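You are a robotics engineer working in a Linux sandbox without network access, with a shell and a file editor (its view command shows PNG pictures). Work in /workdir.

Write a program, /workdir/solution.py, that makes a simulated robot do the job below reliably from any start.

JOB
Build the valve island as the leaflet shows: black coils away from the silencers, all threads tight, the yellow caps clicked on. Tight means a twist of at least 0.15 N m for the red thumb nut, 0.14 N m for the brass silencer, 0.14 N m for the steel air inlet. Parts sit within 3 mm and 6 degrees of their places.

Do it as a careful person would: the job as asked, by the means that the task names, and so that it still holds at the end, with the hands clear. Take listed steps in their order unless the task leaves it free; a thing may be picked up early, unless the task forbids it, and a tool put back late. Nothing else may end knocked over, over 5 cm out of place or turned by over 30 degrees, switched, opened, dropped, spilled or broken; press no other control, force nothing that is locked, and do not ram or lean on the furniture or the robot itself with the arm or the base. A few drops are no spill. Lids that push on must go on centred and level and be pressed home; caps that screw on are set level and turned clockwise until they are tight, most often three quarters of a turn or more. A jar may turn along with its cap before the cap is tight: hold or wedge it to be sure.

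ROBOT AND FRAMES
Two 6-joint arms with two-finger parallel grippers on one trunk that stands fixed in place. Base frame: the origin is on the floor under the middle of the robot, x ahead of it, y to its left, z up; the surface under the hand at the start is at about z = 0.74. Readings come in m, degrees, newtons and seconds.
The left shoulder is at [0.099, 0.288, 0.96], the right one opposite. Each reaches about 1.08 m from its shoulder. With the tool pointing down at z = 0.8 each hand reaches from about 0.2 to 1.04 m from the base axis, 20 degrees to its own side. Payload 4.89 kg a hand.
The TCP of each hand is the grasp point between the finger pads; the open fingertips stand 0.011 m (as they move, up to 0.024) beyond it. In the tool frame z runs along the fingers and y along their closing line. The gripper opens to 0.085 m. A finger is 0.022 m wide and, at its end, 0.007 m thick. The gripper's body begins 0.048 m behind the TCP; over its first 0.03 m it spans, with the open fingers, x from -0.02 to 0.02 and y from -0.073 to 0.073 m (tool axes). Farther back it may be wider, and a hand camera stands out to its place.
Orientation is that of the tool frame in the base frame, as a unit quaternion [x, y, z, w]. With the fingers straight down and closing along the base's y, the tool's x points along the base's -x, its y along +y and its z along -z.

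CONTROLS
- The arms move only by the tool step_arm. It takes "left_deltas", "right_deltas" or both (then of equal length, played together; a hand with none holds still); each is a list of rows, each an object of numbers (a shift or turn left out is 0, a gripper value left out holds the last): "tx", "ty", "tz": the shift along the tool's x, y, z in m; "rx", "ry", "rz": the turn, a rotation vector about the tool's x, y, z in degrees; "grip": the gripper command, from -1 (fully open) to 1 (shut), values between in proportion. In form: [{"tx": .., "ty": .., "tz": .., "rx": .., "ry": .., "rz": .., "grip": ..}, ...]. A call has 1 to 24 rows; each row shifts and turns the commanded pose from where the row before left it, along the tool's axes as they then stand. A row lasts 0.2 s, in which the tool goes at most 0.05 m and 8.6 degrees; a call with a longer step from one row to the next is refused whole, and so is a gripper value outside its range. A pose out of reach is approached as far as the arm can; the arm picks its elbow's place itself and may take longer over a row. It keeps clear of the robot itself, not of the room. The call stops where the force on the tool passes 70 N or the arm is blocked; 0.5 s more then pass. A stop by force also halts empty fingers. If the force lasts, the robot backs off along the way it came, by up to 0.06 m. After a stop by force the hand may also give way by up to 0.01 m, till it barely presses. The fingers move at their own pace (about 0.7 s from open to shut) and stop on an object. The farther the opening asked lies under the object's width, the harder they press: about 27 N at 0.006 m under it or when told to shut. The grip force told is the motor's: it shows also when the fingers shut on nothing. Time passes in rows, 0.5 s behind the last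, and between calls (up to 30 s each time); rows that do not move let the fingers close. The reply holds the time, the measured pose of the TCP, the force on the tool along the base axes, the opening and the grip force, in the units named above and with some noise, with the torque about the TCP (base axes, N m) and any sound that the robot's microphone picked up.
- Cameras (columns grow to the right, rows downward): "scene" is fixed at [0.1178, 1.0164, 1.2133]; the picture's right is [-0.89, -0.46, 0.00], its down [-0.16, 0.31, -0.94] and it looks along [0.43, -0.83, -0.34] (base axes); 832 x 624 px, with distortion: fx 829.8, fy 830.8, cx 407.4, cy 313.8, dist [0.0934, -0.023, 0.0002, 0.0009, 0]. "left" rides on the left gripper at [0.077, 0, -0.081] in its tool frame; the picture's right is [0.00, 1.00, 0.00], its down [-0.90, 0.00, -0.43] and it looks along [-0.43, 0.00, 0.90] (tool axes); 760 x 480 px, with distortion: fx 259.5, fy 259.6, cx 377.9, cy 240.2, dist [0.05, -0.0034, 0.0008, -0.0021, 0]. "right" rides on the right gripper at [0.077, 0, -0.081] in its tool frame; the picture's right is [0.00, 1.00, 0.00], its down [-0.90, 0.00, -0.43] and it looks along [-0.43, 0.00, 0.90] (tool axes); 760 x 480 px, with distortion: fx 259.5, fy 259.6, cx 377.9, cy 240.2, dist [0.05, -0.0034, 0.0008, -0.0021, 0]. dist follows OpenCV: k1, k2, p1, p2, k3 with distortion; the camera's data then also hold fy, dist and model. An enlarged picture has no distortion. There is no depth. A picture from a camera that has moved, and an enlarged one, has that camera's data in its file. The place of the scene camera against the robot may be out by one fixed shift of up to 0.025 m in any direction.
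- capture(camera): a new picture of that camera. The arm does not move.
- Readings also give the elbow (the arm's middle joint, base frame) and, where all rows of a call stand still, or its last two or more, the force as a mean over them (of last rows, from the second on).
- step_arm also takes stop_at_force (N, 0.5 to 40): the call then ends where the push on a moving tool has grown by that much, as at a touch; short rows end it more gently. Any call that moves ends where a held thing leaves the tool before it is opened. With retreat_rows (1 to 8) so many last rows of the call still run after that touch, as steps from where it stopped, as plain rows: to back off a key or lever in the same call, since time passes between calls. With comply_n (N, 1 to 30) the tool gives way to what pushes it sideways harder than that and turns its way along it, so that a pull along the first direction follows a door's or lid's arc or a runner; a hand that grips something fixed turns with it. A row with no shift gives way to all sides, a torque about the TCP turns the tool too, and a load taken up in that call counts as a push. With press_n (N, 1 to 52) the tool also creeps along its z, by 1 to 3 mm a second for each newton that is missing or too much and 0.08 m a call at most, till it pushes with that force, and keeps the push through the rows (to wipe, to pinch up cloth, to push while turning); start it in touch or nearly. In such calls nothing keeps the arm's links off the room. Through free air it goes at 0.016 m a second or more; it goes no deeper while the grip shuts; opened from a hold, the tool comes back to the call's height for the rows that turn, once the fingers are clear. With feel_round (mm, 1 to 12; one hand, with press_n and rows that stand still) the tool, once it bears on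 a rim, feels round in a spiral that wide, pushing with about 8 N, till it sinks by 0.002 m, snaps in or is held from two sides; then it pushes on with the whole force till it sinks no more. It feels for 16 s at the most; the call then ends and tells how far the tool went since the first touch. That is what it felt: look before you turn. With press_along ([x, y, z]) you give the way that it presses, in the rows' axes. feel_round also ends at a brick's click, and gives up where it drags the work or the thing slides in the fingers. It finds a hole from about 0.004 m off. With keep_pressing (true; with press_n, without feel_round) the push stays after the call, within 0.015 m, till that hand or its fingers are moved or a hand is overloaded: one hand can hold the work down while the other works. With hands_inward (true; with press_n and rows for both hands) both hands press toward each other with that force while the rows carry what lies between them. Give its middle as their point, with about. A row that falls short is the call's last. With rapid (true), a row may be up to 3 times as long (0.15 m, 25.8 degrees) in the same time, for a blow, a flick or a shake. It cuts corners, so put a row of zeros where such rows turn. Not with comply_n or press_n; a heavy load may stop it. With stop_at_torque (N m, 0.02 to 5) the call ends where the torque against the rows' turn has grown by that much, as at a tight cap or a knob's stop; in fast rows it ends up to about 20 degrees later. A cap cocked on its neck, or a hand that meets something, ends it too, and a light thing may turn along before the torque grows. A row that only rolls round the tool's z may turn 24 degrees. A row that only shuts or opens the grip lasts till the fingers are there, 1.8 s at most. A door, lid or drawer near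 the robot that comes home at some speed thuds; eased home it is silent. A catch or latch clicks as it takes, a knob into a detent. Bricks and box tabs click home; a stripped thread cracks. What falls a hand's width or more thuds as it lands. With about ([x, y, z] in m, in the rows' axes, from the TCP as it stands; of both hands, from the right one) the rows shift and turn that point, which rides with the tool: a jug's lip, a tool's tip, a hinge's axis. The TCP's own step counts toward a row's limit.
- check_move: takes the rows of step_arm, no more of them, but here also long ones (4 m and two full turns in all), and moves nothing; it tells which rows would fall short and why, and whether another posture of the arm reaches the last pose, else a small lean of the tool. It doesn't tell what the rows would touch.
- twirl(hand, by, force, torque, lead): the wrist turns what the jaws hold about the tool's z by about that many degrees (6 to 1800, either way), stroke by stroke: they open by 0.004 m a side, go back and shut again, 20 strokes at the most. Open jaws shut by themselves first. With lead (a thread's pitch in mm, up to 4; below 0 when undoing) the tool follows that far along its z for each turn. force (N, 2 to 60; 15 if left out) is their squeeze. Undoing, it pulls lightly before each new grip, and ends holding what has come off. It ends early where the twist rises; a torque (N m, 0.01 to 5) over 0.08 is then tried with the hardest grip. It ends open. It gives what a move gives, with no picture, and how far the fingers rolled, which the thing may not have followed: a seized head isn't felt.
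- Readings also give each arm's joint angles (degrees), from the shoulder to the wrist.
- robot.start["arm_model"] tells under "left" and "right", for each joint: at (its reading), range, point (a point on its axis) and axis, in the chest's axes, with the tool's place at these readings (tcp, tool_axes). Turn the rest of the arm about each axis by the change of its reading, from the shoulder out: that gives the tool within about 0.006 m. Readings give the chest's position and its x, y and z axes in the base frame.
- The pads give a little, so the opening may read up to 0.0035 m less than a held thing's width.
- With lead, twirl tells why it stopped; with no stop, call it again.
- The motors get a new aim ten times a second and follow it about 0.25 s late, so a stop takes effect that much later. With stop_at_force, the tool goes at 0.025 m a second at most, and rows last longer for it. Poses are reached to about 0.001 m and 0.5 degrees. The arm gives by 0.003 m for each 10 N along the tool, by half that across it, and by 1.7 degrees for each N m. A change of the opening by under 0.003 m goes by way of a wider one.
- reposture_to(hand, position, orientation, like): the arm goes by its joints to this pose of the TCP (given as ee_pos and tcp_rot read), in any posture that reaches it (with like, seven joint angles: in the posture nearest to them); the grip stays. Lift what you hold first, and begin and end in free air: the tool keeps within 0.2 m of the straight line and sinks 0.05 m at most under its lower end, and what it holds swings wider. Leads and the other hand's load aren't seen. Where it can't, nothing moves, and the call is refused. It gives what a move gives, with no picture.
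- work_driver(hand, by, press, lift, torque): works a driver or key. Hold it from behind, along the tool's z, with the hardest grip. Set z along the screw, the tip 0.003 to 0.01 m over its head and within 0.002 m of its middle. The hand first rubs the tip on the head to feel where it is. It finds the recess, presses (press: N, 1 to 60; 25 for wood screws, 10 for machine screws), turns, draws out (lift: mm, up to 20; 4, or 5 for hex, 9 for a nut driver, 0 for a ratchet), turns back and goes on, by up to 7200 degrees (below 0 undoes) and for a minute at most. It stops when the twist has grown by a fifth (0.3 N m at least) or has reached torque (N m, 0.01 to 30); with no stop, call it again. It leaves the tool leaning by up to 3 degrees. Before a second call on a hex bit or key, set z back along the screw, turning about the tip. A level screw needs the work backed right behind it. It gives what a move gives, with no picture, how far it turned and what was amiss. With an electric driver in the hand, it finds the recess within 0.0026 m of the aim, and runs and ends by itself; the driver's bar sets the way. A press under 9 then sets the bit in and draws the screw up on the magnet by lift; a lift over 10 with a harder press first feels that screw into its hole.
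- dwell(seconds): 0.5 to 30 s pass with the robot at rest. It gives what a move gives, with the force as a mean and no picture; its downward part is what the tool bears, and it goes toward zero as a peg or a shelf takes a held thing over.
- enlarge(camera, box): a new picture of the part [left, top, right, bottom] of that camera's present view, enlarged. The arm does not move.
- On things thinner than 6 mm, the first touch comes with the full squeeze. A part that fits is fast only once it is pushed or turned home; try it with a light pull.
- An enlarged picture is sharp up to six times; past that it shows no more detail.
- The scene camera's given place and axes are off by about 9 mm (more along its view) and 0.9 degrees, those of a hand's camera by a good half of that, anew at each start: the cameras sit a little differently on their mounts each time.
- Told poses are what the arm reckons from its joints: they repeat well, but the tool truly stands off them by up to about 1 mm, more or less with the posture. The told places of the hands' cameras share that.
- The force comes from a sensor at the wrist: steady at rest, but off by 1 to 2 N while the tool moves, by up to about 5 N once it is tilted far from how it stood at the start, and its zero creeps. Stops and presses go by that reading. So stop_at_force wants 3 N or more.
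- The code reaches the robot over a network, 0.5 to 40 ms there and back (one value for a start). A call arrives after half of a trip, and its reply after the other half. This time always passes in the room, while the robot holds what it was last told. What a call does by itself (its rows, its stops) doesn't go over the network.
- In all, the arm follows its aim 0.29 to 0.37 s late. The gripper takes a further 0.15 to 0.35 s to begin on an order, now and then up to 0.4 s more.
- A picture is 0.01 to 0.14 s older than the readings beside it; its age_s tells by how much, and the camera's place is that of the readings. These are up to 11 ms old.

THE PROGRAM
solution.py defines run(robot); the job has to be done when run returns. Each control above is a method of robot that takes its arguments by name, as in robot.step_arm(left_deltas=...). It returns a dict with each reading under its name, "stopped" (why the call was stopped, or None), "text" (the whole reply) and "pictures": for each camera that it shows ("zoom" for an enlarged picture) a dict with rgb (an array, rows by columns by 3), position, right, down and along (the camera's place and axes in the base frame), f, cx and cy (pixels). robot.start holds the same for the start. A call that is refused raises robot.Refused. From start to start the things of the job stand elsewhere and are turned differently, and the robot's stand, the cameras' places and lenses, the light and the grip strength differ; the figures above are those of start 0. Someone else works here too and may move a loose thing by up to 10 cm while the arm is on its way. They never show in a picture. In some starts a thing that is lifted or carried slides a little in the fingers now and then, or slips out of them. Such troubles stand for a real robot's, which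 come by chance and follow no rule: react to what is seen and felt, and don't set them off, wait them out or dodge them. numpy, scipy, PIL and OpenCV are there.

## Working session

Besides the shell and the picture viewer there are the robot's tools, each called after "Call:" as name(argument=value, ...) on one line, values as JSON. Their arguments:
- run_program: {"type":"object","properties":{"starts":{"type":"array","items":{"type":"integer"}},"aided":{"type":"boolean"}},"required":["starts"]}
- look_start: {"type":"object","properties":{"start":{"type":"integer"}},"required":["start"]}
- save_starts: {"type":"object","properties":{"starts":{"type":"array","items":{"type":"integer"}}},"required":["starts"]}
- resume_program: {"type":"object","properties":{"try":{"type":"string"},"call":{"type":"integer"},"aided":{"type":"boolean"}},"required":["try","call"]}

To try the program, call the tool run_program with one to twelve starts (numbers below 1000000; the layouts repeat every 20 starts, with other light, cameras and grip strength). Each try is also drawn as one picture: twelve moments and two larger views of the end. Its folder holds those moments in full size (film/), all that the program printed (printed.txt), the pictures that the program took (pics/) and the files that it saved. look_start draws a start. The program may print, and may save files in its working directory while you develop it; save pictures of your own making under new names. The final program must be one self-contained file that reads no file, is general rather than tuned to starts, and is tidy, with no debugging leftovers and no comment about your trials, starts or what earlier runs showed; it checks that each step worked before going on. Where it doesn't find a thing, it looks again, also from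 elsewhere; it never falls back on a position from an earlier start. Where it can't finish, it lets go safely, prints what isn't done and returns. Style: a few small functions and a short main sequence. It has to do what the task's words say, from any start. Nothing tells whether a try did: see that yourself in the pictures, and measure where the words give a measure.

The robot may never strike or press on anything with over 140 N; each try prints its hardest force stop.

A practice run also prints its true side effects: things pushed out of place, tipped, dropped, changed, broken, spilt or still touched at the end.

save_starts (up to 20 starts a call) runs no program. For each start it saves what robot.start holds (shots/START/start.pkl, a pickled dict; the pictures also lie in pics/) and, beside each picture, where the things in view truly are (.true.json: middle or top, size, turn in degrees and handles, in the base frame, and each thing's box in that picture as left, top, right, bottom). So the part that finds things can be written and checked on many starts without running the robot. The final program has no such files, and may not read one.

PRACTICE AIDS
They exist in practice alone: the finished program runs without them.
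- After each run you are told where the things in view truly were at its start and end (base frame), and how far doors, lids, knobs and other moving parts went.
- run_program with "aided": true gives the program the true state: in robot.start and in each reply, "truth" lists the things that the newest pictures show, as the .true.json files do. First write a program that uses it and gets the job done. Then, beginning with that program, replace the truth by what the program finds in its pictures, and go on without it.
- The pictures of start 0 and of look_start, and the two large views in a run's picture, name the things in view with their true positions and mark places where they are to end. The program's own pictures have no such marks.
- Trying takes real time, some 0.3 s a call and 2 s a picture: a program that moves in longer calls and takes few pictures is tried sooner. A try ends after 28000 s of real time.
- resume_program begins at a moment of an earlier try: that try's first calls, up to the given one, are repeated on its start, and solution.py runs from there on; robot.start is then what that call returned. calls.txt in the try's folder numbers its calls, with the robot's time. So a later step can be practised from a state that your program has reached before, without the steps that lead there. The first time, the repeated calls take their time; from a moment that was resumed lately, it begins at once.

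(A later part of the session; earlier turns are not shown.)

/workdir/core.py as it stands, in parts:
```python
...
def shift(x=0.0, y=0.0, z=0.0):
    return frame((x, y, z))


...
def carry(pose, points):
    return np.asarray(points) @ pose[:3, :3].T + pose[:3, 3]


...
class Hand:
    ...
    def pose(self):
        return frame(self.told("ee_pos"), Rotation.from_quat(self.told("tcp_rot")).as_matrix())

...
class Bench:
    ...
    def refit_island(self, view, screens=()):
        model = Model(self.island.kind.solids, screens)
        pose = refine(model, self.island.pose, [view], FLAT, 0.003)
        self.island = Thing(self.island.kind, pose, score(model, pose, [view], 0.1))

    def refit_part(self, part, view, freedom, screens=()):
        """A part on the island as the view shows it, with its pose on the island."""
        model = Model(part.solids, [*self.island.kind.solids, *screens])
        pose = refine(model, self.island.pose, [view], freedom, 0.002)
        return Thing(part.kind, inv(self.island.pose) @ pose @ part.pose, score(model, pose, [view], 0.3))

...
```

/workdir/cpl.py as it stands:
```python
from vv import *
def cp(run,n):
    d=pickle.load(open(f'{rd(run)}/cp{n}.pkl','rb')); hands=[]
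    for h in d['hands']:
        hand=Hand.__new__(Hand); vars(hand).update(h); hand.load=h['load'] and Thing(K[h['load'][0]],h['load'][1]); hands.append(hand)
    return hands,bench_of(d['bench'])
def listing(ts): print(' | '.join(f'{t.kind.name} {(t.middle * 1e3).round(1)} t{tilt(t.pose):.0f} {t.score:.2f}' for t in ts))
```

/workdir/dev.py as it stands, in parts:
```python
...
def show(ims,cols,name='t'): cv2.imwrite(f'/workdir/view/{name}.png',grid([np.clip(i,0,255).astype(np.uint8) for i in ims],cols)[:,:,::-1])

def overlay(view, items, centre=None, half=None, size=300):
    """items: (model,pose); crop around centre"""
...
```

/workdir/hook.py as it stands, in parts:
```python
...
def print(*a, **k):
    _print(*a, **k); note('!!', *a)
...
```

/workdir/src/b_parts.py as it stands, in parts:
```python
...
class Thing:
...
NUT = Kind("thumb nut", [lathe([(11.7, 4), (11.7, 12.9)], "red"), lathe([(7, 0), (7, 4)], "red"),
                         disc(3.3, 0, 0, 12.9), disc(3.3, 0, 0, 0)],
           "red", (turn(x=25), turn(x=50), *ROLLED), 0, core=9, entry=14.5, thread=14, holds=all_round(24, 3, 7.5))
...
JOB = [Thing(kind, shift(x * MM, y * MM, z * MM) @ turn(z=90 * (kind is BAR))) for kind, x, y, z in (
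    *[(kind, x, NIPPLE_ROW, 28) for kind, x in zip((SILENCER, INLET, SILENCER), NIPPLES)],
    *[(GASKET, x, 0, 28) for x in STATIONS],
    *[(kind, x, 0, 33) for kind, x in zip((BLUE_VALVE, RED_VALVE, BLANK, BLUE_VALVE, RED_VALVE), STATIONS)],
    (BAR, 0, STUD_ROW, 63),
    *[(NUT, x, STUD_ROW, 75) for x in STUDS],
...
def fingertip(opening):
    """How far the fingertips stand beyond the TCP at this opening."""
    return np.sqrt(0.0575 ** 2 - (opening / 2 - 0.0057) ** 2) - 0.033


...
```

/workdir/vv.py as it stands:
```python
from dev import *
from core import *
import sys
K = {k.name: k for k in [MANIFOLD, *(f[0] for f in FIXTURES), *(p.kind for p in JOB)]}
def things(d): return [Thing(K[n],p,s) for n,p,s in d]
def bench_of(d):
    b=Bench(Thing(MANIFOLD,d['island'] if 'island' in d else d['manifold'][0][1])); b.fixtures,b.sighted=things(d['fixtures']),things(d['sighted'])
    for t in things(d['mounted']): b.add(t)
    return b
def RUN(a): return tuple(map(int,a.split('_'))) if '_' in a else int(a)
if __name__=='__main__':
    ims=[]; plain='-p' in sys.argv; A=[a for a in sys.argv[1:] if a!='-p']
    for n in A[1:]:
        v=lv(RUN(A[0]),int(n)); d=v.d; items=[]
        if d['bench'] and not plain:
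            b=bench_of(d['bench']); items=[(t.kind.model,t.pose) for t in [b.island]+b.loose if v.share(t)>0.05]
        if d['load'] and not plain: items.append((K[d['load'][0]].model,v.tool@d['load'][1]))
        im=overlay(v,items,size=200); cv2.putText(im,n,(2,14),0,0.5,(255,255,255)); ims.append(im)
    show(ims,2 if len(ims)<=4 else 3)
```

Call:
run_program(starts=[1,5,15,18])

```text
start 1: the program ran to its end; ended at 2089 s after 650 calls; force stops 0; side effects: none; picture: runs/017_start1/film.png
truly, at the start (base frame, m): valve manifold middle [0.599, 0.14, 0.785], turned -90.0 degrees; green gasket middle [0.615, 0.52, 0.759], turned -90.0 degrees; blue vacuum valve middle [0.847, 0.531, 0.759], turned 3.0 degrees; green gasket middle [0.615, 0.47, 0.759], turned -90.0 degrees; red blow-off valve middle [0.762, 0.233, 0.759], turned -164.0 degrees; green gasket middle [0.615, 0.42, 0.759], turned -90.0 degrees; grey blanking block middle [0.671, 0.622, 0.755], turned 111.0 degrees; green gasket middle [0.615, 0.37, 0.759], turned -90.0 degrees; blue vacuum valve middle [0.577, 0.622, 0.759], turned -20.0 degrees; green gasket middle [0.615, 0.32, 0.759], turned -90.0 degrees; red blow-off valve middle [0.769, 0.438, 0.767], turned -144.0 degrees; teal clamp bar middle [0.848, -0.245, 0.746], turned 90.0 degrees; yellow signal cap middle [0.656, -0.363, 0.752], turned -25.0 degrees; yellow signal cap middle [0.562, -0.093, 0.76], turned -120.0 degrees; yellow signal cap middle [0.702, 0.067, 0.752], turned -149.0 degrees; yellow signal cap middle [0.672, -0.154, 0.76], turned -115.0 degrees
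truly, at the end (base frame, m): valve manifold middle [0.6, 0.139, 0.785], turned -89.0 degrees; green gasket middle [0.627, 0.068, 0.77], turned -90.0 degrees; blue vacuum valve middle [0.626, 0.211, 0.792], turned -90.0 degrees; green gasket middle [0.627, 0.104, 0.77], turned -89.0 degrees; red blow-off valve middle [0.626, 0.176, 0.792], turned -89.0 degrees; green gasket middle [0.626, 0.14, 0.77], turned -89.0 degrees; grey blanking block middle [0.626, 0.139, 0.788], turned -89.0 degrees; green gasket middle [0.626, 0.211, 0.77], turned -89.0 degrees; blue vacuum valve middle [0.627, 0.104, 0.792], turned -90.0 degrees; green gasket middle [0.626, 0.176, 0.77], turned -90.0 degrees; red blow-off valve middle [0.627, 0.068, 0.792], turned -89.0 degrees; teal clamp bar middle [0.614, 0.14, 0.815], turned 91.0 degrees; yellow signal cap middle [0.656, -0.363, 0.752], turned -25.0 degrees; yellow signal cap middle [0.562, -0.093, 0.76], turned -120.0 degrees; yellow signal cap middle [0.702, 0.067, 0.752], turned -149.0 degrees; yellow signal cap middle [0.672, -0.154, 0.76], turned -115.0 degrees
Setback: the silencer has slid too far in the jaws.
Setback: the thumb nut does not sit in its place.
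Setback: the thumb nut does not sit in its place.
Setback: the thumb nut does not sit in its place.
Setback: the thumb nut does not sit in its place.
Setback: the thumb nut does not sit in its place.
Setback: no grip on the thumb nut leaves room for the hand.
Setback: the jaws missed the thumb nut.
Not done: thumb nut.
Not done: signal cap.
Not done: signal cap.
Not done: signal cap.
Not done: signal cap.

start 5: the program ran to its end; ended at 1507 s after 647 calls; force stops 0; side effects: none; picture: runs/017_start5/film.png
truly, at the start (base frame, m): valve manifold middle [0.62, 0.04, 0.785], turned 81.0 degrees; green gasket middle [0.665, 0.42, 0.759], turned -90.0 degrees; blue vacuum valve middle [0.506, 0.382, 0.759], turned -4.0 degrees; green gasket middle [0.665, 0.37, 0.759], turned -90.0 degrees; red blow-off valve middle [0.845, 0.316, 0.765], turned 77.0 degrees; green gasket middle [0.665, 0.32, 0.759], turned -90.0 degrees; grey blanking block middle [0.56, 0.401, 0.755], turned -179.0 degrees; green gasket middle [0.665, 0.27, 0.759], turned -90.0 degrees; blue vacuum valve middle [0.811, 0.161, 0.75], turned -60.0 degrees; green gasket middle [0.665, 0.22, 0.759], turned -90.0 degrees; red blow-off valve middle [0.848, 0.478, 0.759], turned -144.0 degrees; teal clamp bar middle [0.595, -0.245, 0.753], turned 3.0 degrees; yellow signal cap middle [0.632, -0.298, 0.76], turned -74.0 degrees; yellow signal cap middle [0.808, 0.106, 0.752], turned 99.0 degrees; yellow signal cap middle [0.613, -0.132, 0.76], turned -61.0 degrees; yellow signal cap middle [0.87, -0.037, 0.752], turned 74.0 degrees
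truly, at the end (base frame, m): valve manifold middle [0.62, 0.04, 0.785], turned 81.0 degrees; green gasket middle [0.588, 0.009, 0.77], turned -99.0 degrees; blue vacuum valve middle [0.582, -0.027, 0.792], turned 81.0 degrees; green gasket middle [0.605, 0.115, 0.77], turned -99.0 degrees; red blow-off valve middle [0.605, 0.116, 0.792], turned 81.0 degrees; green gasket middle [0.599, 0.08, 0.77], turned -99.0 degrees; grey blanking block middle [0.594, 0.045, 0.788], turned 81.0 degrees; green gasket middle [0.593, 0.044, 0.77], turned -99.0 degrees; blue vacuum valve middle [0.6, 0.08, 0.792], turned 80.0 degrees; green gasket middle [0.583, -0.027, 0.77], turned 81.0 degrees; red blow-off valve middle [0.588, 0.009, 0.792], turned 80.0 degrees; teal clamp bar middle [0.606, 0.043, 0.81], turned 81.0 degrees; yellow signal cap middle [0.576, 0.084, 0.816], turned -39.0 degrees; yellow signal cap middle [0.558, -0.023, 0.816], turned 85.0 degrees; yellow signal cap middle [0.564, 0.013, 0.816], turned -11.0 degrees; yellow signal cap middle [0.582, 0.12, 0.816], turned 94.0 degrees
Setback: the clamp bar sits badly in the jaws.
Setback: the clamp bar sits badly in the jaws.
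Setback: the clamp bar sits badly in the jaws.
Setback: the jaws missed the signal cap.

start 15: the program ran to its end; ended at 2001 s after 736 calls; force stops 0; side effects: none; picture: runs/017_start15/film.png
truly, at the start (base frame, m): valve manifold middle [0.472, -0.029, 0.785], turned -99.0 degrees; green gasket middle [0.559, 0.367, 0.759], turned -93.0 degrees; blue vacuum valve middle [0.755, 0.337, 0.764], turned -98.0 degrees; green gasket middle [0.557, 0.317, 0.759], turned -93.0 degrees; red blow-off valve middle [0.697, 0.221, 0.767], turned -120.0 degrees; green gasket middle [0.554, 0.267, 0.759], turned -93.0 degrees; grey blanking block middle [0.42, 0.356, 0.755], turned 112.0 degrees; green gasket middle [0.552, 0.217, 0.759], turned -93.0 degrees; blue vacuum valve middle [0.68, 0.428, 0.759], turned 59.0 degrees; green gasket middle [0.549, 0.167, 0.759], turned -93.0 degrees; red blow-off valve middle [0.757, 0.075, 0.759], turned -92.0 degrees; teal clamp bar middle [0.624, -0.347, 0.754], turned 169.0 degrees; yellow signal cap middle [0.691, -0.076, 0.752], turned -61.0 degrees; yellow signal cap middle [0.773, -0.114, 0.752], turned -104.0 degrees; yellow signal cap middle [0.557, -0.427, 0.752], turned 21.0 degrees; yellow signal cap middle [0.651, -0.296, 0.76], turned 2.0 degrees
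truly, at the end (base frame, m): valve manifold middle [0.471, -0.029, 0.785], turned -99.0 degrees; green gasket middle [0.486, -0.105, 0.77], turned -99.0 degrees; blue vacuum valve middle [0.491, -0.069, 0.792], turned -99.0 degrees; green gasket middle [0.508, 0.037, 0.77], turned -98.0 degrees; red blow-off valve middle [0.502, 0.002, 0.792], turned -98.0 degrees; green gasket middle [0.503, 0.002, 0.77], turned -99.0 degrees; grey blanking block middle [0.497, -0.034, 0.788], turned 81.0 degrees; green gasket middle [0.491, -0.069, 0.77], turned -98.0 degrees; blue vacuum valve middle [0.507, 0.038, 0.792], turned -98.0 degrees; green gasket middle [0.496, -0.034, 0.77], turned -99.0 degrees; red blow-off valve middle [0.486, -0.105, 0.792], turned -99.0 degrees; teal clamp bar middle [0.485, -0.031, 0.816], turned -98.0 degrees; yellow signal cap middle [0.691, -0.076, 0.752], turned -61.0 degrees; yellow signal cap middle [0.773, -0.114, 0.752], turned -104.0 degrees; yellow signal cap middle [0.557, -0.427, 0.752], turned 21.0 degrees; yellow signal cap middle [0.651, -0.296, 0.76], turned 2.0 degrees
Setback: the thumb nut does not sit in its place.
Setback: the thumb nut does not sit in its place.
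Setback: the thumb nut does not sit in its place.
Setback: the thumb nut has slid too far in the jaws.
Setback: the thumb nut does not go on.
Setback: the thumb nut does not go on.
Setback: the thumb nut does not go on.
Not done: thumb nut.
Not done: signal cap.
Not done: signal cap.
Not done: signal cap.
Not done: signal cap.

start 18: the program ran to its end; ended at 1793 s after 721 calls; force stops 0; side effects: none; picture: runs/017_start18/film.png
truly, at the start (base frame, m): valve manifold middle [0.684, -0.006, 0.785], turned 1.0 degrees; green gasket middle [0.665, 0.32, 0.759], turned -90.0 degrees; blue vacuum valve middle [0.801, 0.266, 0.767], turned -90.0 degrees; green gasket middle [0.665, 0.27, 0.759], turned -90.0 degrees; red blow-off valve middle [0.765, 0.36, 0.765], turned 149.0 degrees; green gasket middle [0.665, 0.22, 0.759], turned -90.0 degrees; grey blanking block middle [0.663, 0.385, 0.755], turned 7.0 degrees; green gasket middle [0.665, 0.17, 0.759], turned -90.0 degrees; blue vacuum valve middle [0.797, 0.138, 0.767], turned 21.0 degrees; green gasket middle [0.665, 0.12, 0.759], turned -90.0 degrees; red blow-off valve middle [0.51, 0.219, 0.759], turned 6.0 degrees; teal clamp bar middle [0.607, -0.537, 0.746], turned 20.0 degrees; yellow signal cap middle [0.812, -0.395, 0.76], turned -55.0 degrees; yellow signal cap middle [0.695, -0.388, 0.76], turned -141.0 degrees; yellow signal cap middle [0.641, -0.186, 0.752], turned 157.0 degrees; yellow signal cap middle [0.59, -0.397, 0.752], turned 5.0 degrees
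truly, at the end (base frame, m): valve manifold middle [0.683, -0.006, 0.785], turned 1.0 degrees; green gasket middle [0.756, 0.021, 0.77], turned 1.0 degrees; blue vacuum valve middle [0.72, 0.019, 0.792], turned 0.0 degrees; green gasket middle [0.719, 0.021, 0.77], turned 180.0 degrees; red blow-off valve middle [0.755, 0.021, 0.792], turned 0.0 degrees; green gasket middle [0.683, 0.02, 0.77], turned 1.0 degrees; grey blanking block middle [0.684, 0.02, 0.788], turned 0.0 degrees; green gasket middle [0.648, 0.019, 0.77], turned 0.0 degrees; blue vacuum valve middle [0.612, 0.018, 0.792], turned 1.0 degrees; green gasket middle [0.612, 0.019, 0.77], turned 1.0 degrees; red blow-off valve middle [0.647, 0.019, 0.792], turned 0.0 degrees; teal clamp bar middle [0.683, 0.007, 0.816], turned 0.0 degrees; yellow signal cap middle [0.812, -0.395, 0.76], turned -55.0 degrees; yellow signal cap middle [0.695, -0.388, 0.76], turned -141.0 degrees; yellow signal cap middle [0.641, -0.186, 0.752], turned 157.0 degrees; yellow signal cap middle [0.59, -0.397, 0.752], turned 5.0 degrees
Setback: the fingers met something at the blue valve.
Setback: the clamp bar sits badly in the jaws.
Setback: the thumb nut does not sit in its place.
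Setback: the thumb nut does not sit in its place.
Setback: the thumb nut is not where it was.
Setback: no thumb nut is to be seen.
Setback: the thumb nut has slid too far in the jaws.
Setback: the thumb nut does not go on.
Not done: thumb nut.
Not done: signal cap.
Not done: signal cap.
Not done: signal cap.
Not done: signal cap.
```

```bash
cd /workdir; awk '/step 13/,0' runs/017_start5/notes.txt | cut -c1-220; awk '/step 13/,0' runs/017_start1/notes.txt | cut -c1-220 | head -50
```

```text
== cp394 t=885 cpu=88 v80 step 13 clamp bar
take right v81 [ 594.73 -245.37  753.17] t4 s0.69 w14/28 slant 0 
!! Setback: the clamp bar sits badly in the jaws.
take right v84 [481.04  60.43 745.06] t0 s0.88 w14/28 slant 0 
!! Setback: the clamp bar sits badly in the jaws.
take right v87 [480.44  60.61 745.41] t0 s0.88 w14/28 slant 0 
!! Setback: the clamp bar sits badly in the jaws.
take right v90 [479.84  60.42 746.1 ] t0 s0.88 w14/28 slant 0 
aim v91 load 0.50 [-0.01 -0.04 -0.29] pitch -0.4 island 0.58 [ 0.42 -0.26] 0.28
left [ 0.3   0.34 -0.22]
confirm 0.64 0.8 [-0.31 -0.13  0.  ] 0.18315564936492074
== cp481 t=1014 cpu=95 v93 step 14 thumb nut
take right v94 [ 650.25 -351.03  754.08] t0 s0.92 w24/38 slant 0 
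aim v95 load 0.73 [2.69 0.05 0.77] pitch 2.6 island 0.76 [-0.72 -0.25] 0.00
left [-0.59 -0.42 10.72]
    501 twirl 0.8533 fingers rolled: 720.0 strokes: 6
    503 twirl 0.8559 fingers rolled: 298.0 strokes: 5 stopped: it turns too hard, or the strokes slip, at about 0.05 N m
confirm 0.73 0.9 [ 0.18 -1.73  0.  ] 7.818702587674714
== cp507 t=1145 cpu=96 v99 step 15 thumb nut
take right v100 [ 580.11 -381.97  746.32] t0 s0.91 w24/38 slant 0 
aim v101 load 0.95 [0.01 0.02 0.03] pitch -0.6 island 0.85 [0.62 0.43] -0.09
left [-0.4  -0.81  5.54]
    526 twirl 0.8473 fingers rolled: 720.0 strokes: 6
    528 twirl 0.8446 fingers rolled: 720.0 strokes: 6
    530 twirl 0.8431 fingers rolled: 720.0 strokes: 6
    532 twirl 0.8431 fingers rolled: 117.0 strokes: 3 stopped: the twist at the wrist rose to the torque asked for
confirm 0.57 0.86 [-0.17  0.15 -0.  ] 0.4082713498493869
== cp536 t=1347 cpu=97 v107 step 16 signal cap
take right v108 [808.01 106.45 752.05] t0 s0.80 w18/32 slant 0 
!! Setback: the jaws missed the signal cap.
take right v110 [770.95 150.93 752.89] t0 s0.84 w18/32 slant 0 
aim v111 load 0.68 [-0.01  0.02  0.25] pitch -0.1 island 0.78 [-0.44  0.07] 0.12
    571 step_arm 0.8332 heard: snap stopped in row 11 (right hand): the force on the tool changed by as much as was asked; the commanded pose now lies on the row's line, as far along as the tool got
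cap first [-0.03 -0.41 -0.13]
left [-0.23  0.09 -0.43]
confirm 0.63 0.76 [-0.14  0.13  0.  ] 0.2560351688937038
== cp575 t=1401 cpu=100 v113 step 17 signal cap
take right v114 [ 613.21 -132.13  760.63] t0 s0.80 w18/32 slant 0 
aim v115 load 0.58 [-0.32  0.   -0.12] pitch 0.2 island 0.57 [0.44 0.13] -0.14
    594 step_arm 0.8326 heard: snap stopped in row 11 (right hand): the force on the tool changed by as much as was asked; the commanded pose now lies on the row's line, as far along as the tool got
cap first [ 0.22  0.25 -0.42]
left [ 0.22  0.55 -0.72]
confirm 0.63 0.73 [0.45 0.03 0.  ] 0.34287749978657917
== cp598 t=1432 cpu=102 v117 step 18 signal cap
take right v118 [ 632.02 -297.98  761.11] t0 s0.81 w18/32 slant 0 
aim v119 load 0.58 [-0.08  0.03  0.34] pitch 0.3 island 0.58 [0.42 0.22] 0.05
    615 step_arm 0.8322 heard: snap stopped in row 10 (right hand): the force on the tool changed by as much as was asked; the commanded pose now lies on the row's line, as far along as the tool got
cap first [0.09 0.33 0.1 ]
left [ 0.29  0.83 -0.1 ]
confirm 0.53 0.73 [-0.17 -0.17  0.  ] 0.0732946130458523
== cp619 t=1465 cpu=103 v121 step 19 signal cap
take right v122 [869.73 -36.66 752.61] t0 s0.80 w18/32 slant 0 
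aim v123 load 0.58 [-0.26 -0.01 -0.14] pitch 0.1 island 0.69 [0.2  0.37] -0.03
    641 step_arm 0.8335 heard: snap stopped in row 11 (right hand): the force on the tool changed by as much as was asked; the commanded pose now lies on the row's line, as far along as the tool got
cap first [ 0.24  0.15 -0.03]
left [ 0.44 -0.05 -0.13]
confirm 0.59 0.67 [0.01 0.09 0.  ] 0.3873863664624511
END
== cp402 t=885 cpu=83 v81 step 13 clamp bar
take right v82 [ 846.97 -245.38  744.57] t0 s0.92 w14/22 slant 0 
aim v83 load 0.74 [-0.28 -0.03 -0.17] pitch -0.5 island 0.54 [-0.43 -0.2 ] -0.06
left [-0.17  0.14 -0.87]
confirm 0.63 0.82 [ 1.02  0.02 -0.  ] 0.1592236176804666
== cp428 t=927 cpu=85 v85 step 14 thumb nut
take right v86 [529.8  -37.85 746.27] t1 s0.92 w24/38 slant 0 
aim v87 load 0.89 [ 0.04 -0.02  0.11] pitch -0.7 island 0.81 [-0.16  0.13] 0.11
left [ 0.07 -0.12  5.71]
    447 twirl 0.8468 fingers rolled: 720.0 strokes: 6
    449 twirl 0.8446 fingers rolled: 720.0 strokes: 6
    451 twirl 0.8437 fingers rolled: 720.0 strokes: 6
    453 twirl 0.8433 fingers rolled: 385.0 strokes: 8 stopped: the twist at the wrist rose to the torque asked for
confirm 0.62 0.87 [-0.29 -0.65 -0.  ] 3.5846563984118625
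== cp457 t=1183 cpu=87 v93 step 15 thumb nut
take right v94 [ 657.97 -306.99  745.33] t1 s0.91 w24/38 slant 0 
aim v95 load 0.85 [ 0.05 -0.   -0.04] pitch -0.3 island 0.68 [-0.58 -0.26] -0.03
left [ 0.16 -0.29 12.85]
    480 twirl 0.8601 fingers rolled: 720.0 strokes: 6
    482 twirl 0.8667 fingers rolled: 690.0 strokes: 5 stopped: the grip shut on nothing
confirm 0.6 0.22 [-1.72 -0.91  0.  ] 0.005884128561380919
!! Setback: the thumb nut does not sit in its place.
take right v100 [606.04  31.95 834.16] t19 s0.88 w24/38 slant 0 
aim v101 load 0.82 [-0.39 -0.03 -0.01] pitch 1.3 island 0.67 [-0.05  0.27] -0.05
left [ 0.25  0.62 12.53]
    508 twirl 0.8572 fingers rolled: 720.0 strokes: 6
    510 twirl 0.8601 fingers rolled: 720.0 strokes: 6
    512 twirl 0.8616 fingers rolled: 720.0 strokes: 6
    514 twirl 0.8645 fingers rolled: 0.0 strokes: 0 stopped: the jaws are shut, and hold nothing
confirm 0.6 0.26 [-1.33  0.85 -0.  ] 0.5226828613730371
!! Setback: the thumb nut does not sit in its place.
take right v108 [610.62  30.31 834.21] t5 s0.93 w24/38 slant 0 
aim v109 load 0.85 [-0.3  -0.03  0.18] pitch -1.7 island 0.67 [0.17 0.44] 0.03
left [ 0.01 -0.06 13.45]
    540 twirl 0.8596 fingers rolled: 720.0 strokes: 6
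    542 twirl 0.8664 fingers rolled: 690.0 strokes: 5 stopped: the grip shut on nothing
confirm 0.56 0.01 [-0.82  0.91 -0.  ] 0.3127087542203744
!! Setback: the thumb nut does not sit in its place.
take right v114 [585.25  31.59 772.34] t1 s0.78 w24/32 slant 4 
aim v115 load 0.67 [-1.81  0.01  3.99] pitch 0.6 island 0.63 [ 0.16 -0.45] -0.02
left [-0.14  0.32  9.59]
    565 twirl 0.8564 fingers rolled: 720.0 strokes: 6
    567 twirl 0.8589 fingers rolled: 720.0 strokes: 6
    569 twirl 0.8614 fingers rolled: 720.0 strokes: 6
    571 twirl 0.8596 fingers rolled: 510.0 strokes: 4 stopped: the grip shut on nothing
confirm 0.58 0.0 [-1.15  0.24  0.  ] 0.4271601577055172
!! Setback: the thumb nut does not sit in its place.
take right v122 [756.34  25.24 745.64] t1 s0.67 w24/38 slant 0 
aim v123 load 0.68 [-0.27  0.01  0.32] pitch -3.1 island 0.67 [-0.22 -0.05] -0.07
left [ 0.97  0.55 14.24]
```

```bash
cd /workdir; grep -A3 "step 14\|step 15" runs/017_start15/notes.txt runs/017_start18/notes.txt -h | cut -c1-200; awk '$1>=474 && $1<=481' runs/017_start1/log.txt | cut -c1-230;  python vv.py 17_1 87 95 96 101 109 92
```

```text
== cp398 t=908 cpu=85 v82 step 14 thumb nut
take right v83 [657.86  64.35 746.5 ] t0 s0.93 w24/38 slant 0 
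aim v84 load 0.87 [-0.11  0.1  -0.09] pitch -0.3 island 0.75 [0.1 0.6] 0.06
left [0.3  0.46 5.46]
--
== cp431 t=1165 cpu=86 v90 step 15 thumb nut
take right v91 [ 758.33 -202.08  754.  ] t1 s0.94 w24/38 slant 0 
aim v92 load 0.82 [-1.59  0.05 -0.7 ] pitch 0.3 island 0.57 [-0.27  0.18] 0.01
left [ 0.34 -0.32 14.35]
--
== cp431 t=932 cpu=103 v87 step 14 thumb nut
take right v88 [865.07 -10.63 746.25] t1 s0.94 w24/38 slant 0 
aim v89 load 0.89 [-0.1  -0.04 -0.38] pitch 0.5 island 0.65 [-0.38 -0.12] 0.10
left [0.14 0.06 6.3 ]
--
== cp460 t=1183 cpu=105 v95 step 15 thumb nut
take right v96 [ 612.58 -313.35  753.49] t0 s0.95 w24/38 slant 0 
aim v97 load 0.93 [-0.74 -0.05 -0.95] pitch 0.1 island 0.48 [0.19 0.2 ] 0.16
left [ 0.2  -0.38 15.5 ]
474 1207.1 r step_arm n=1  pos [609.1  29.6 858.8] F [0.1, 0.3, 0.6] M [-0.04, 0.02, 0.0] open 22.1 | 
475 1207.9 r step_arm n=1  pos [609.1  29.5 858.8] F [0.0, -0.2, 0.1] M [0.01, 0.0, -0.01] open 22.1 | 
476 1208.8 r step_arm n=1  pos [609.1  29.5 858.8] F [-0.1, 0.1, 0.1] M [-0.02, -0.02, 0.0] open 22.1 | 
477 1209.7 r step_arm n=1  pos [609.2  28.3 857.8] F [0.3, 0.4, 0.3] M [-0.08, 0.05, -0.02] open 22.1 | 
478 1210.6 r step_arm n=1  pos [608.9  28.6 858.8] F [0.0, 0.1, 0.0] M [-0.05, 0.0, -0.03] open 22.1 | 
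479 1212.4 r step_arm n=14 {'stop_at_force': 8} pos [609.1  28.7 855. ] F [0.1, 0.9, 1.3] M [-0.07, -0.03, -0.01] open 22.1 | stopped in row 7 (right hand): the force on the tool changed by as much as was asked; the commanded pose
480 1264.7 r twirl n=0 {'by': 720, 'force': 15, 'torque': 0.22, 'lead': 1.5} pos [610.4  29.5 860.1] F [-0.3, -0.2, -0.1] M [0.01, -0.03, -0.01] open 34.3 | fingers rolled: 720.0 strokes: 6
481 picture v096
```

View /workdir/view/t.png

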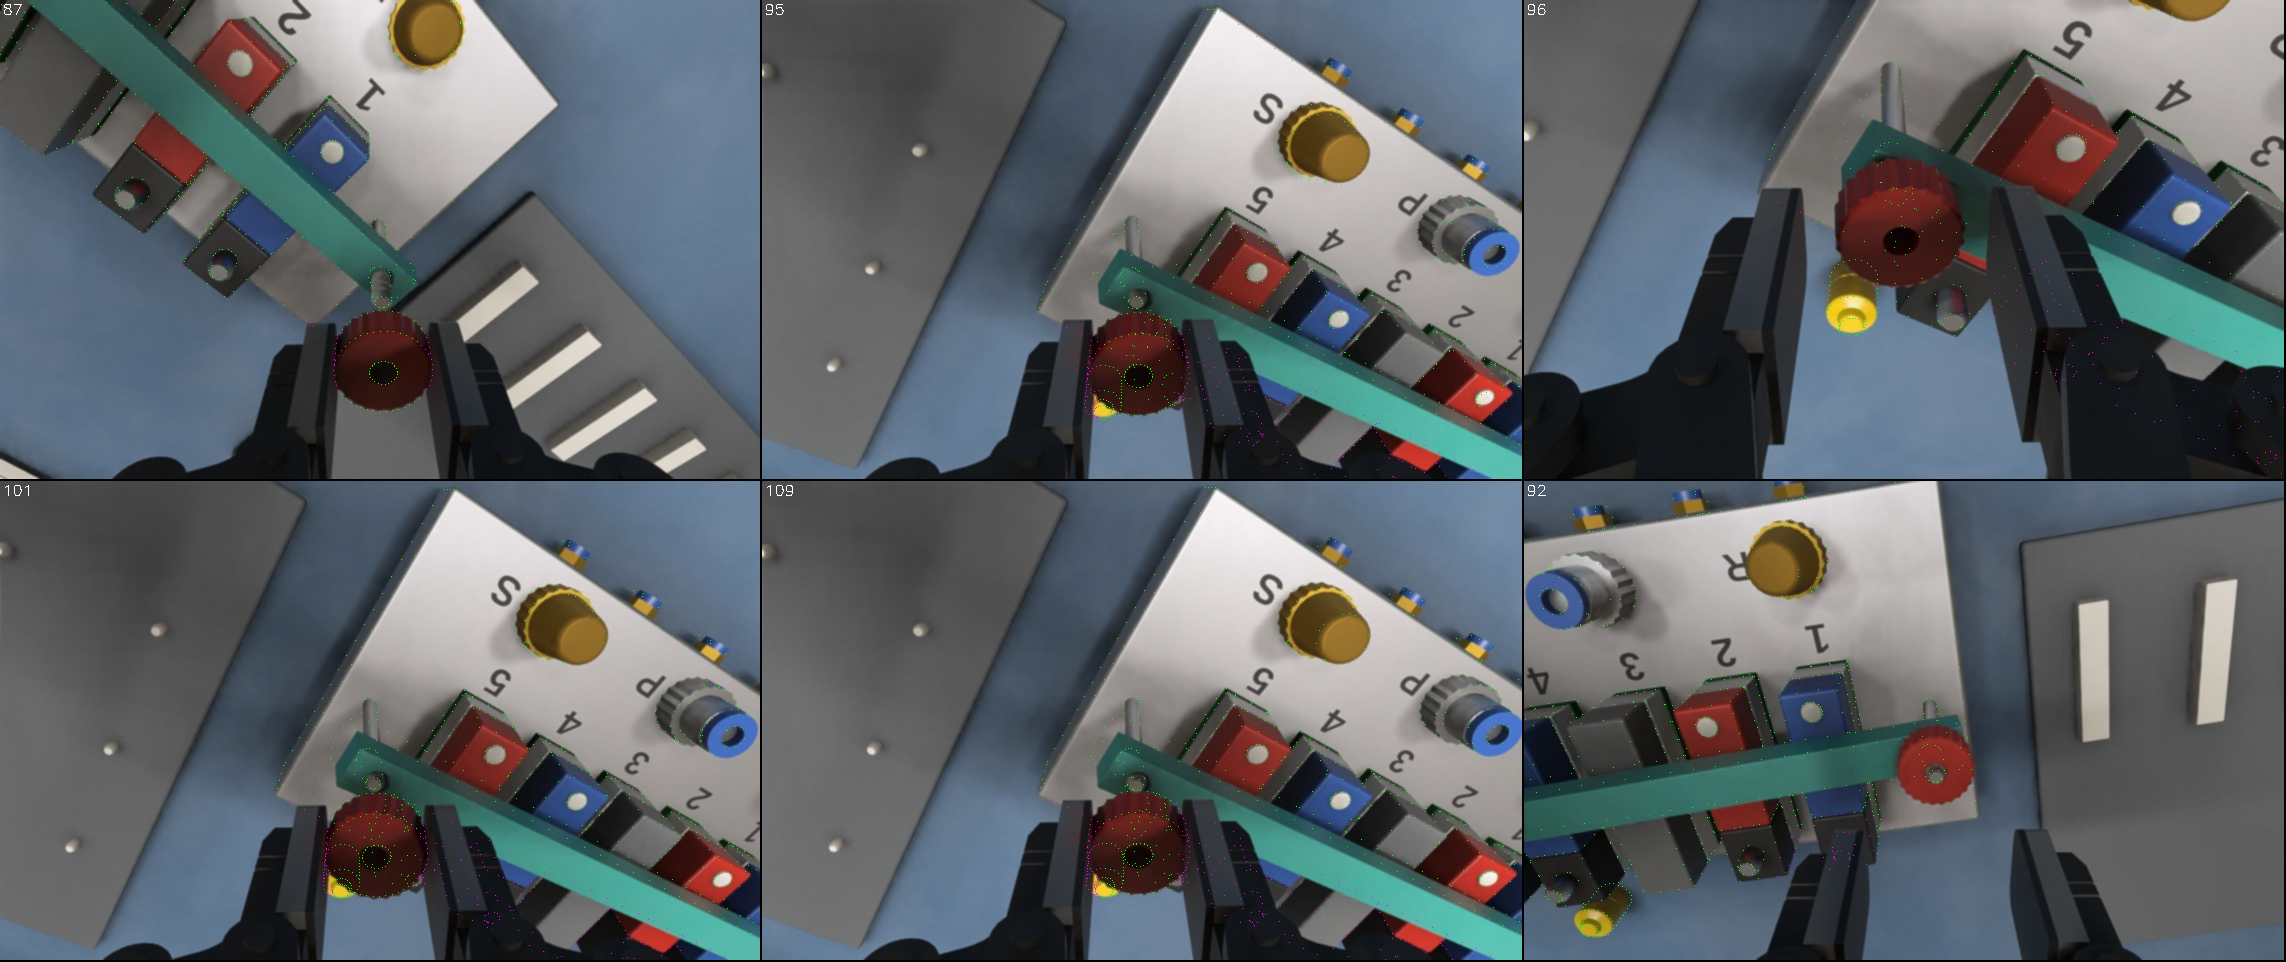

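```bash
cd /workdir; cat > t9.py <<'E'
from cpl import *
Z=np.array([1e-5,1e-5,0.01,1e-5,1e-5,1e-5])
ims=[]
for run,ns,k in (((17,1),range(88,93),14),((17,15),range(85,90),14),((17,18),range(90,95),14),((17,5),range(96,99),14),((17,5),range(102,107),15)):
    o=''
    for n in ns:
        v=lv(run,n); b=bench_of(v.d['bench']); part=JOB[k]
        b.refit_island(v,part.solids)
        f=max((b.refit_part(Thing(NUT,shift(z=z)@part.pose),v,Z*[50,50,1,1,1,1]) for z in (-.002,0,.002,.004,.006)),key=lambda t:t.score)
        o+=f' v{n} {((f.pose-part.pose)[:3,3]*1e3).round(1)} {f.score:.2f} tool {v.tool[2,3]*1e3-740-75-(fingertip(0.024)*1e3):.1f};'
        if run[1] in (1,5): ims.append(overlay(v,[(NUT.model,b.island.pose@f.pose)],carry(b.island.pose,f.middle),0.025,300))
    print(run,o)
show(ims,5)
E
python t9.py; grep -h twirl runs/017_start15/notes.txt | sed -n 1,14p;  grep -h twirl runs/017_start18/notes.txt | sed -n 1,14p
```

```text
(17, 1)  v88 [0. 0. 4.] 0.89 tool 7.6; v89 [-0.   0.1  1.8] 0.87 tool 5.4; v90 [-0.   0.2 -0.2] 0.90 tool 4.5; v91 [-0.1  0.1 -2. ] 0.91 tool 4.1; v92 [-0.1  0.  -1.8] 0.92 tool 54.4;
(17, 15)  v85 [-0.1 -0.1  3.8] 0.90 tool 5.6; v86 [-0.1 -0.1  1.8] 0.91 tool 4.5; v87 [-0.   0.  -0.2] 0.92 tool 3.0; v88 [-0.1  0.3 -2.2] 0.85 tool 2.3; v89 [ 0.   0.  -1.7] 0.87 tool 52.4;
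(17, 18)  v90 [0.1 0.  4.1] 0.91 tool 6.5; v91 [0.  0.  1.9] 0.90 tool 5.6; v92 [0.1 0.  0. ] 0.91 tool 4.2; v93 [-0.   0.1 -1.9] 0.91 tool 2.8; v94 [-0.   0.2 -1.8] 0.89 tool 52.2;
(17, 5)  v96 [-0.1 -0.1  3.9] 0.92 tool 14.1; v97 [-0.   0.   3.4] 0.90 tool 16.7; v98 [-0.1 -0.   3.7] 0.92 tool 66.6;
(17, 5)  v102 [-0.   0.   3.8] 0.89 tool 8.1; v103 [-0.  -0.1  1.3] 0.91 tool 5.4; v104 [ 0.  -0.1 -0.5] 0.91 tool 3.9; v105 [-0.3  0.1 -0.5] 0.86 tool 3.9; v106 [-0.1  0.  -0.3] 0.86 tool 53.6;
    82 twirl 0.7969 fingers rolled: 720.0 strokes: 6
    83 twirl 0.7956 fingers rolled: 349.0 strokes: 5 stopped: the twist at the wrist rose to the torque asked for
    106 twirl 0.795 fingers rolled: 720.0 strokes: 6
    107 twirl 0.7934 fingers rolled: 341.0 strokes: 5 stopped: the twist at the wrist rose to the torque asked for
    133 twirl 0.7978 fingers rolled: 720.0 strokes: 6
    134 twirl 0.7969 fingers rolled: 369.0 strokes: 5 stopped: the twist at the wrist rose to the torque asked for
    421 twirl 0.8448 fingers rolled: 720.0 strokes: 6
    423 twirl 0.8437 fingers rolled: 720.0 strokes: 6
    425 twirl 0.8422 fingers rolled: 720.0 strokes: 6
    427 twirl 0.8415 fingers rolled: 594.0 strokes: 8 stopped: the twist at the wrist rose to the torque asked for
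    450 twirl 0.8611 fingers rolled: 720.0 strokes: 6
    452 twirl 0.8653 fingers rolled: 720.0 strokes: 6
    454 twirl 0.8713 fingers rolled: 150.0 strokes: 2 stopped: the grip shut on nothing
    500 twirl 0.8606 fingers rolled: 720.0 strokes: 6
    83 twirl 0.7986 fingers rolled: 720.0 strokes: 6
    84 twirl 0.7975 fingers rolled: 353.0 strokes: 5 stopped: the twist at the wrist rose to the torque asked for
    107 twirl 0.7972 fingers rolled: 720.0 strokes: 6
    108 twirl 0.7962 fingers rolled: 354.0 strokes: 5 stopped: the twist at the wrist rose to the torque asked for
    135 twirl 0.7964 fingers rolled: 720.0 strokes: 6
    136 twirl 0.7945 fingers rolled: 353.0 strokes: 5 stopped: the twist at the wrist rose to the torque asked for
    450 twirl 0.8457 fingers rolled: 720.0 strokes: 7
    452 twirl 0.8448 fingers rolled: 720.0 strokes: 6
    454 twirl 0.8434 fingers rolled: 720.0 strokes: 6
    456 twirl 0.842 fingers rolled: 550.0 strokes: 7 stopped: the twist at the wrist rose to the torque asked for
    483 twirl 0.8564 fingers rolled: 720.0 strokes: 6
    485 twirl 0.8616 fingers rolled: 720.0 strokes: 6
    487 twirl 0.8627 fingers rolled: 500.0 strokes: 4 stopped: the grip shut on nothing
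    535 twirl 0.86 fingers rolled: 720.0 strokes: 6
```

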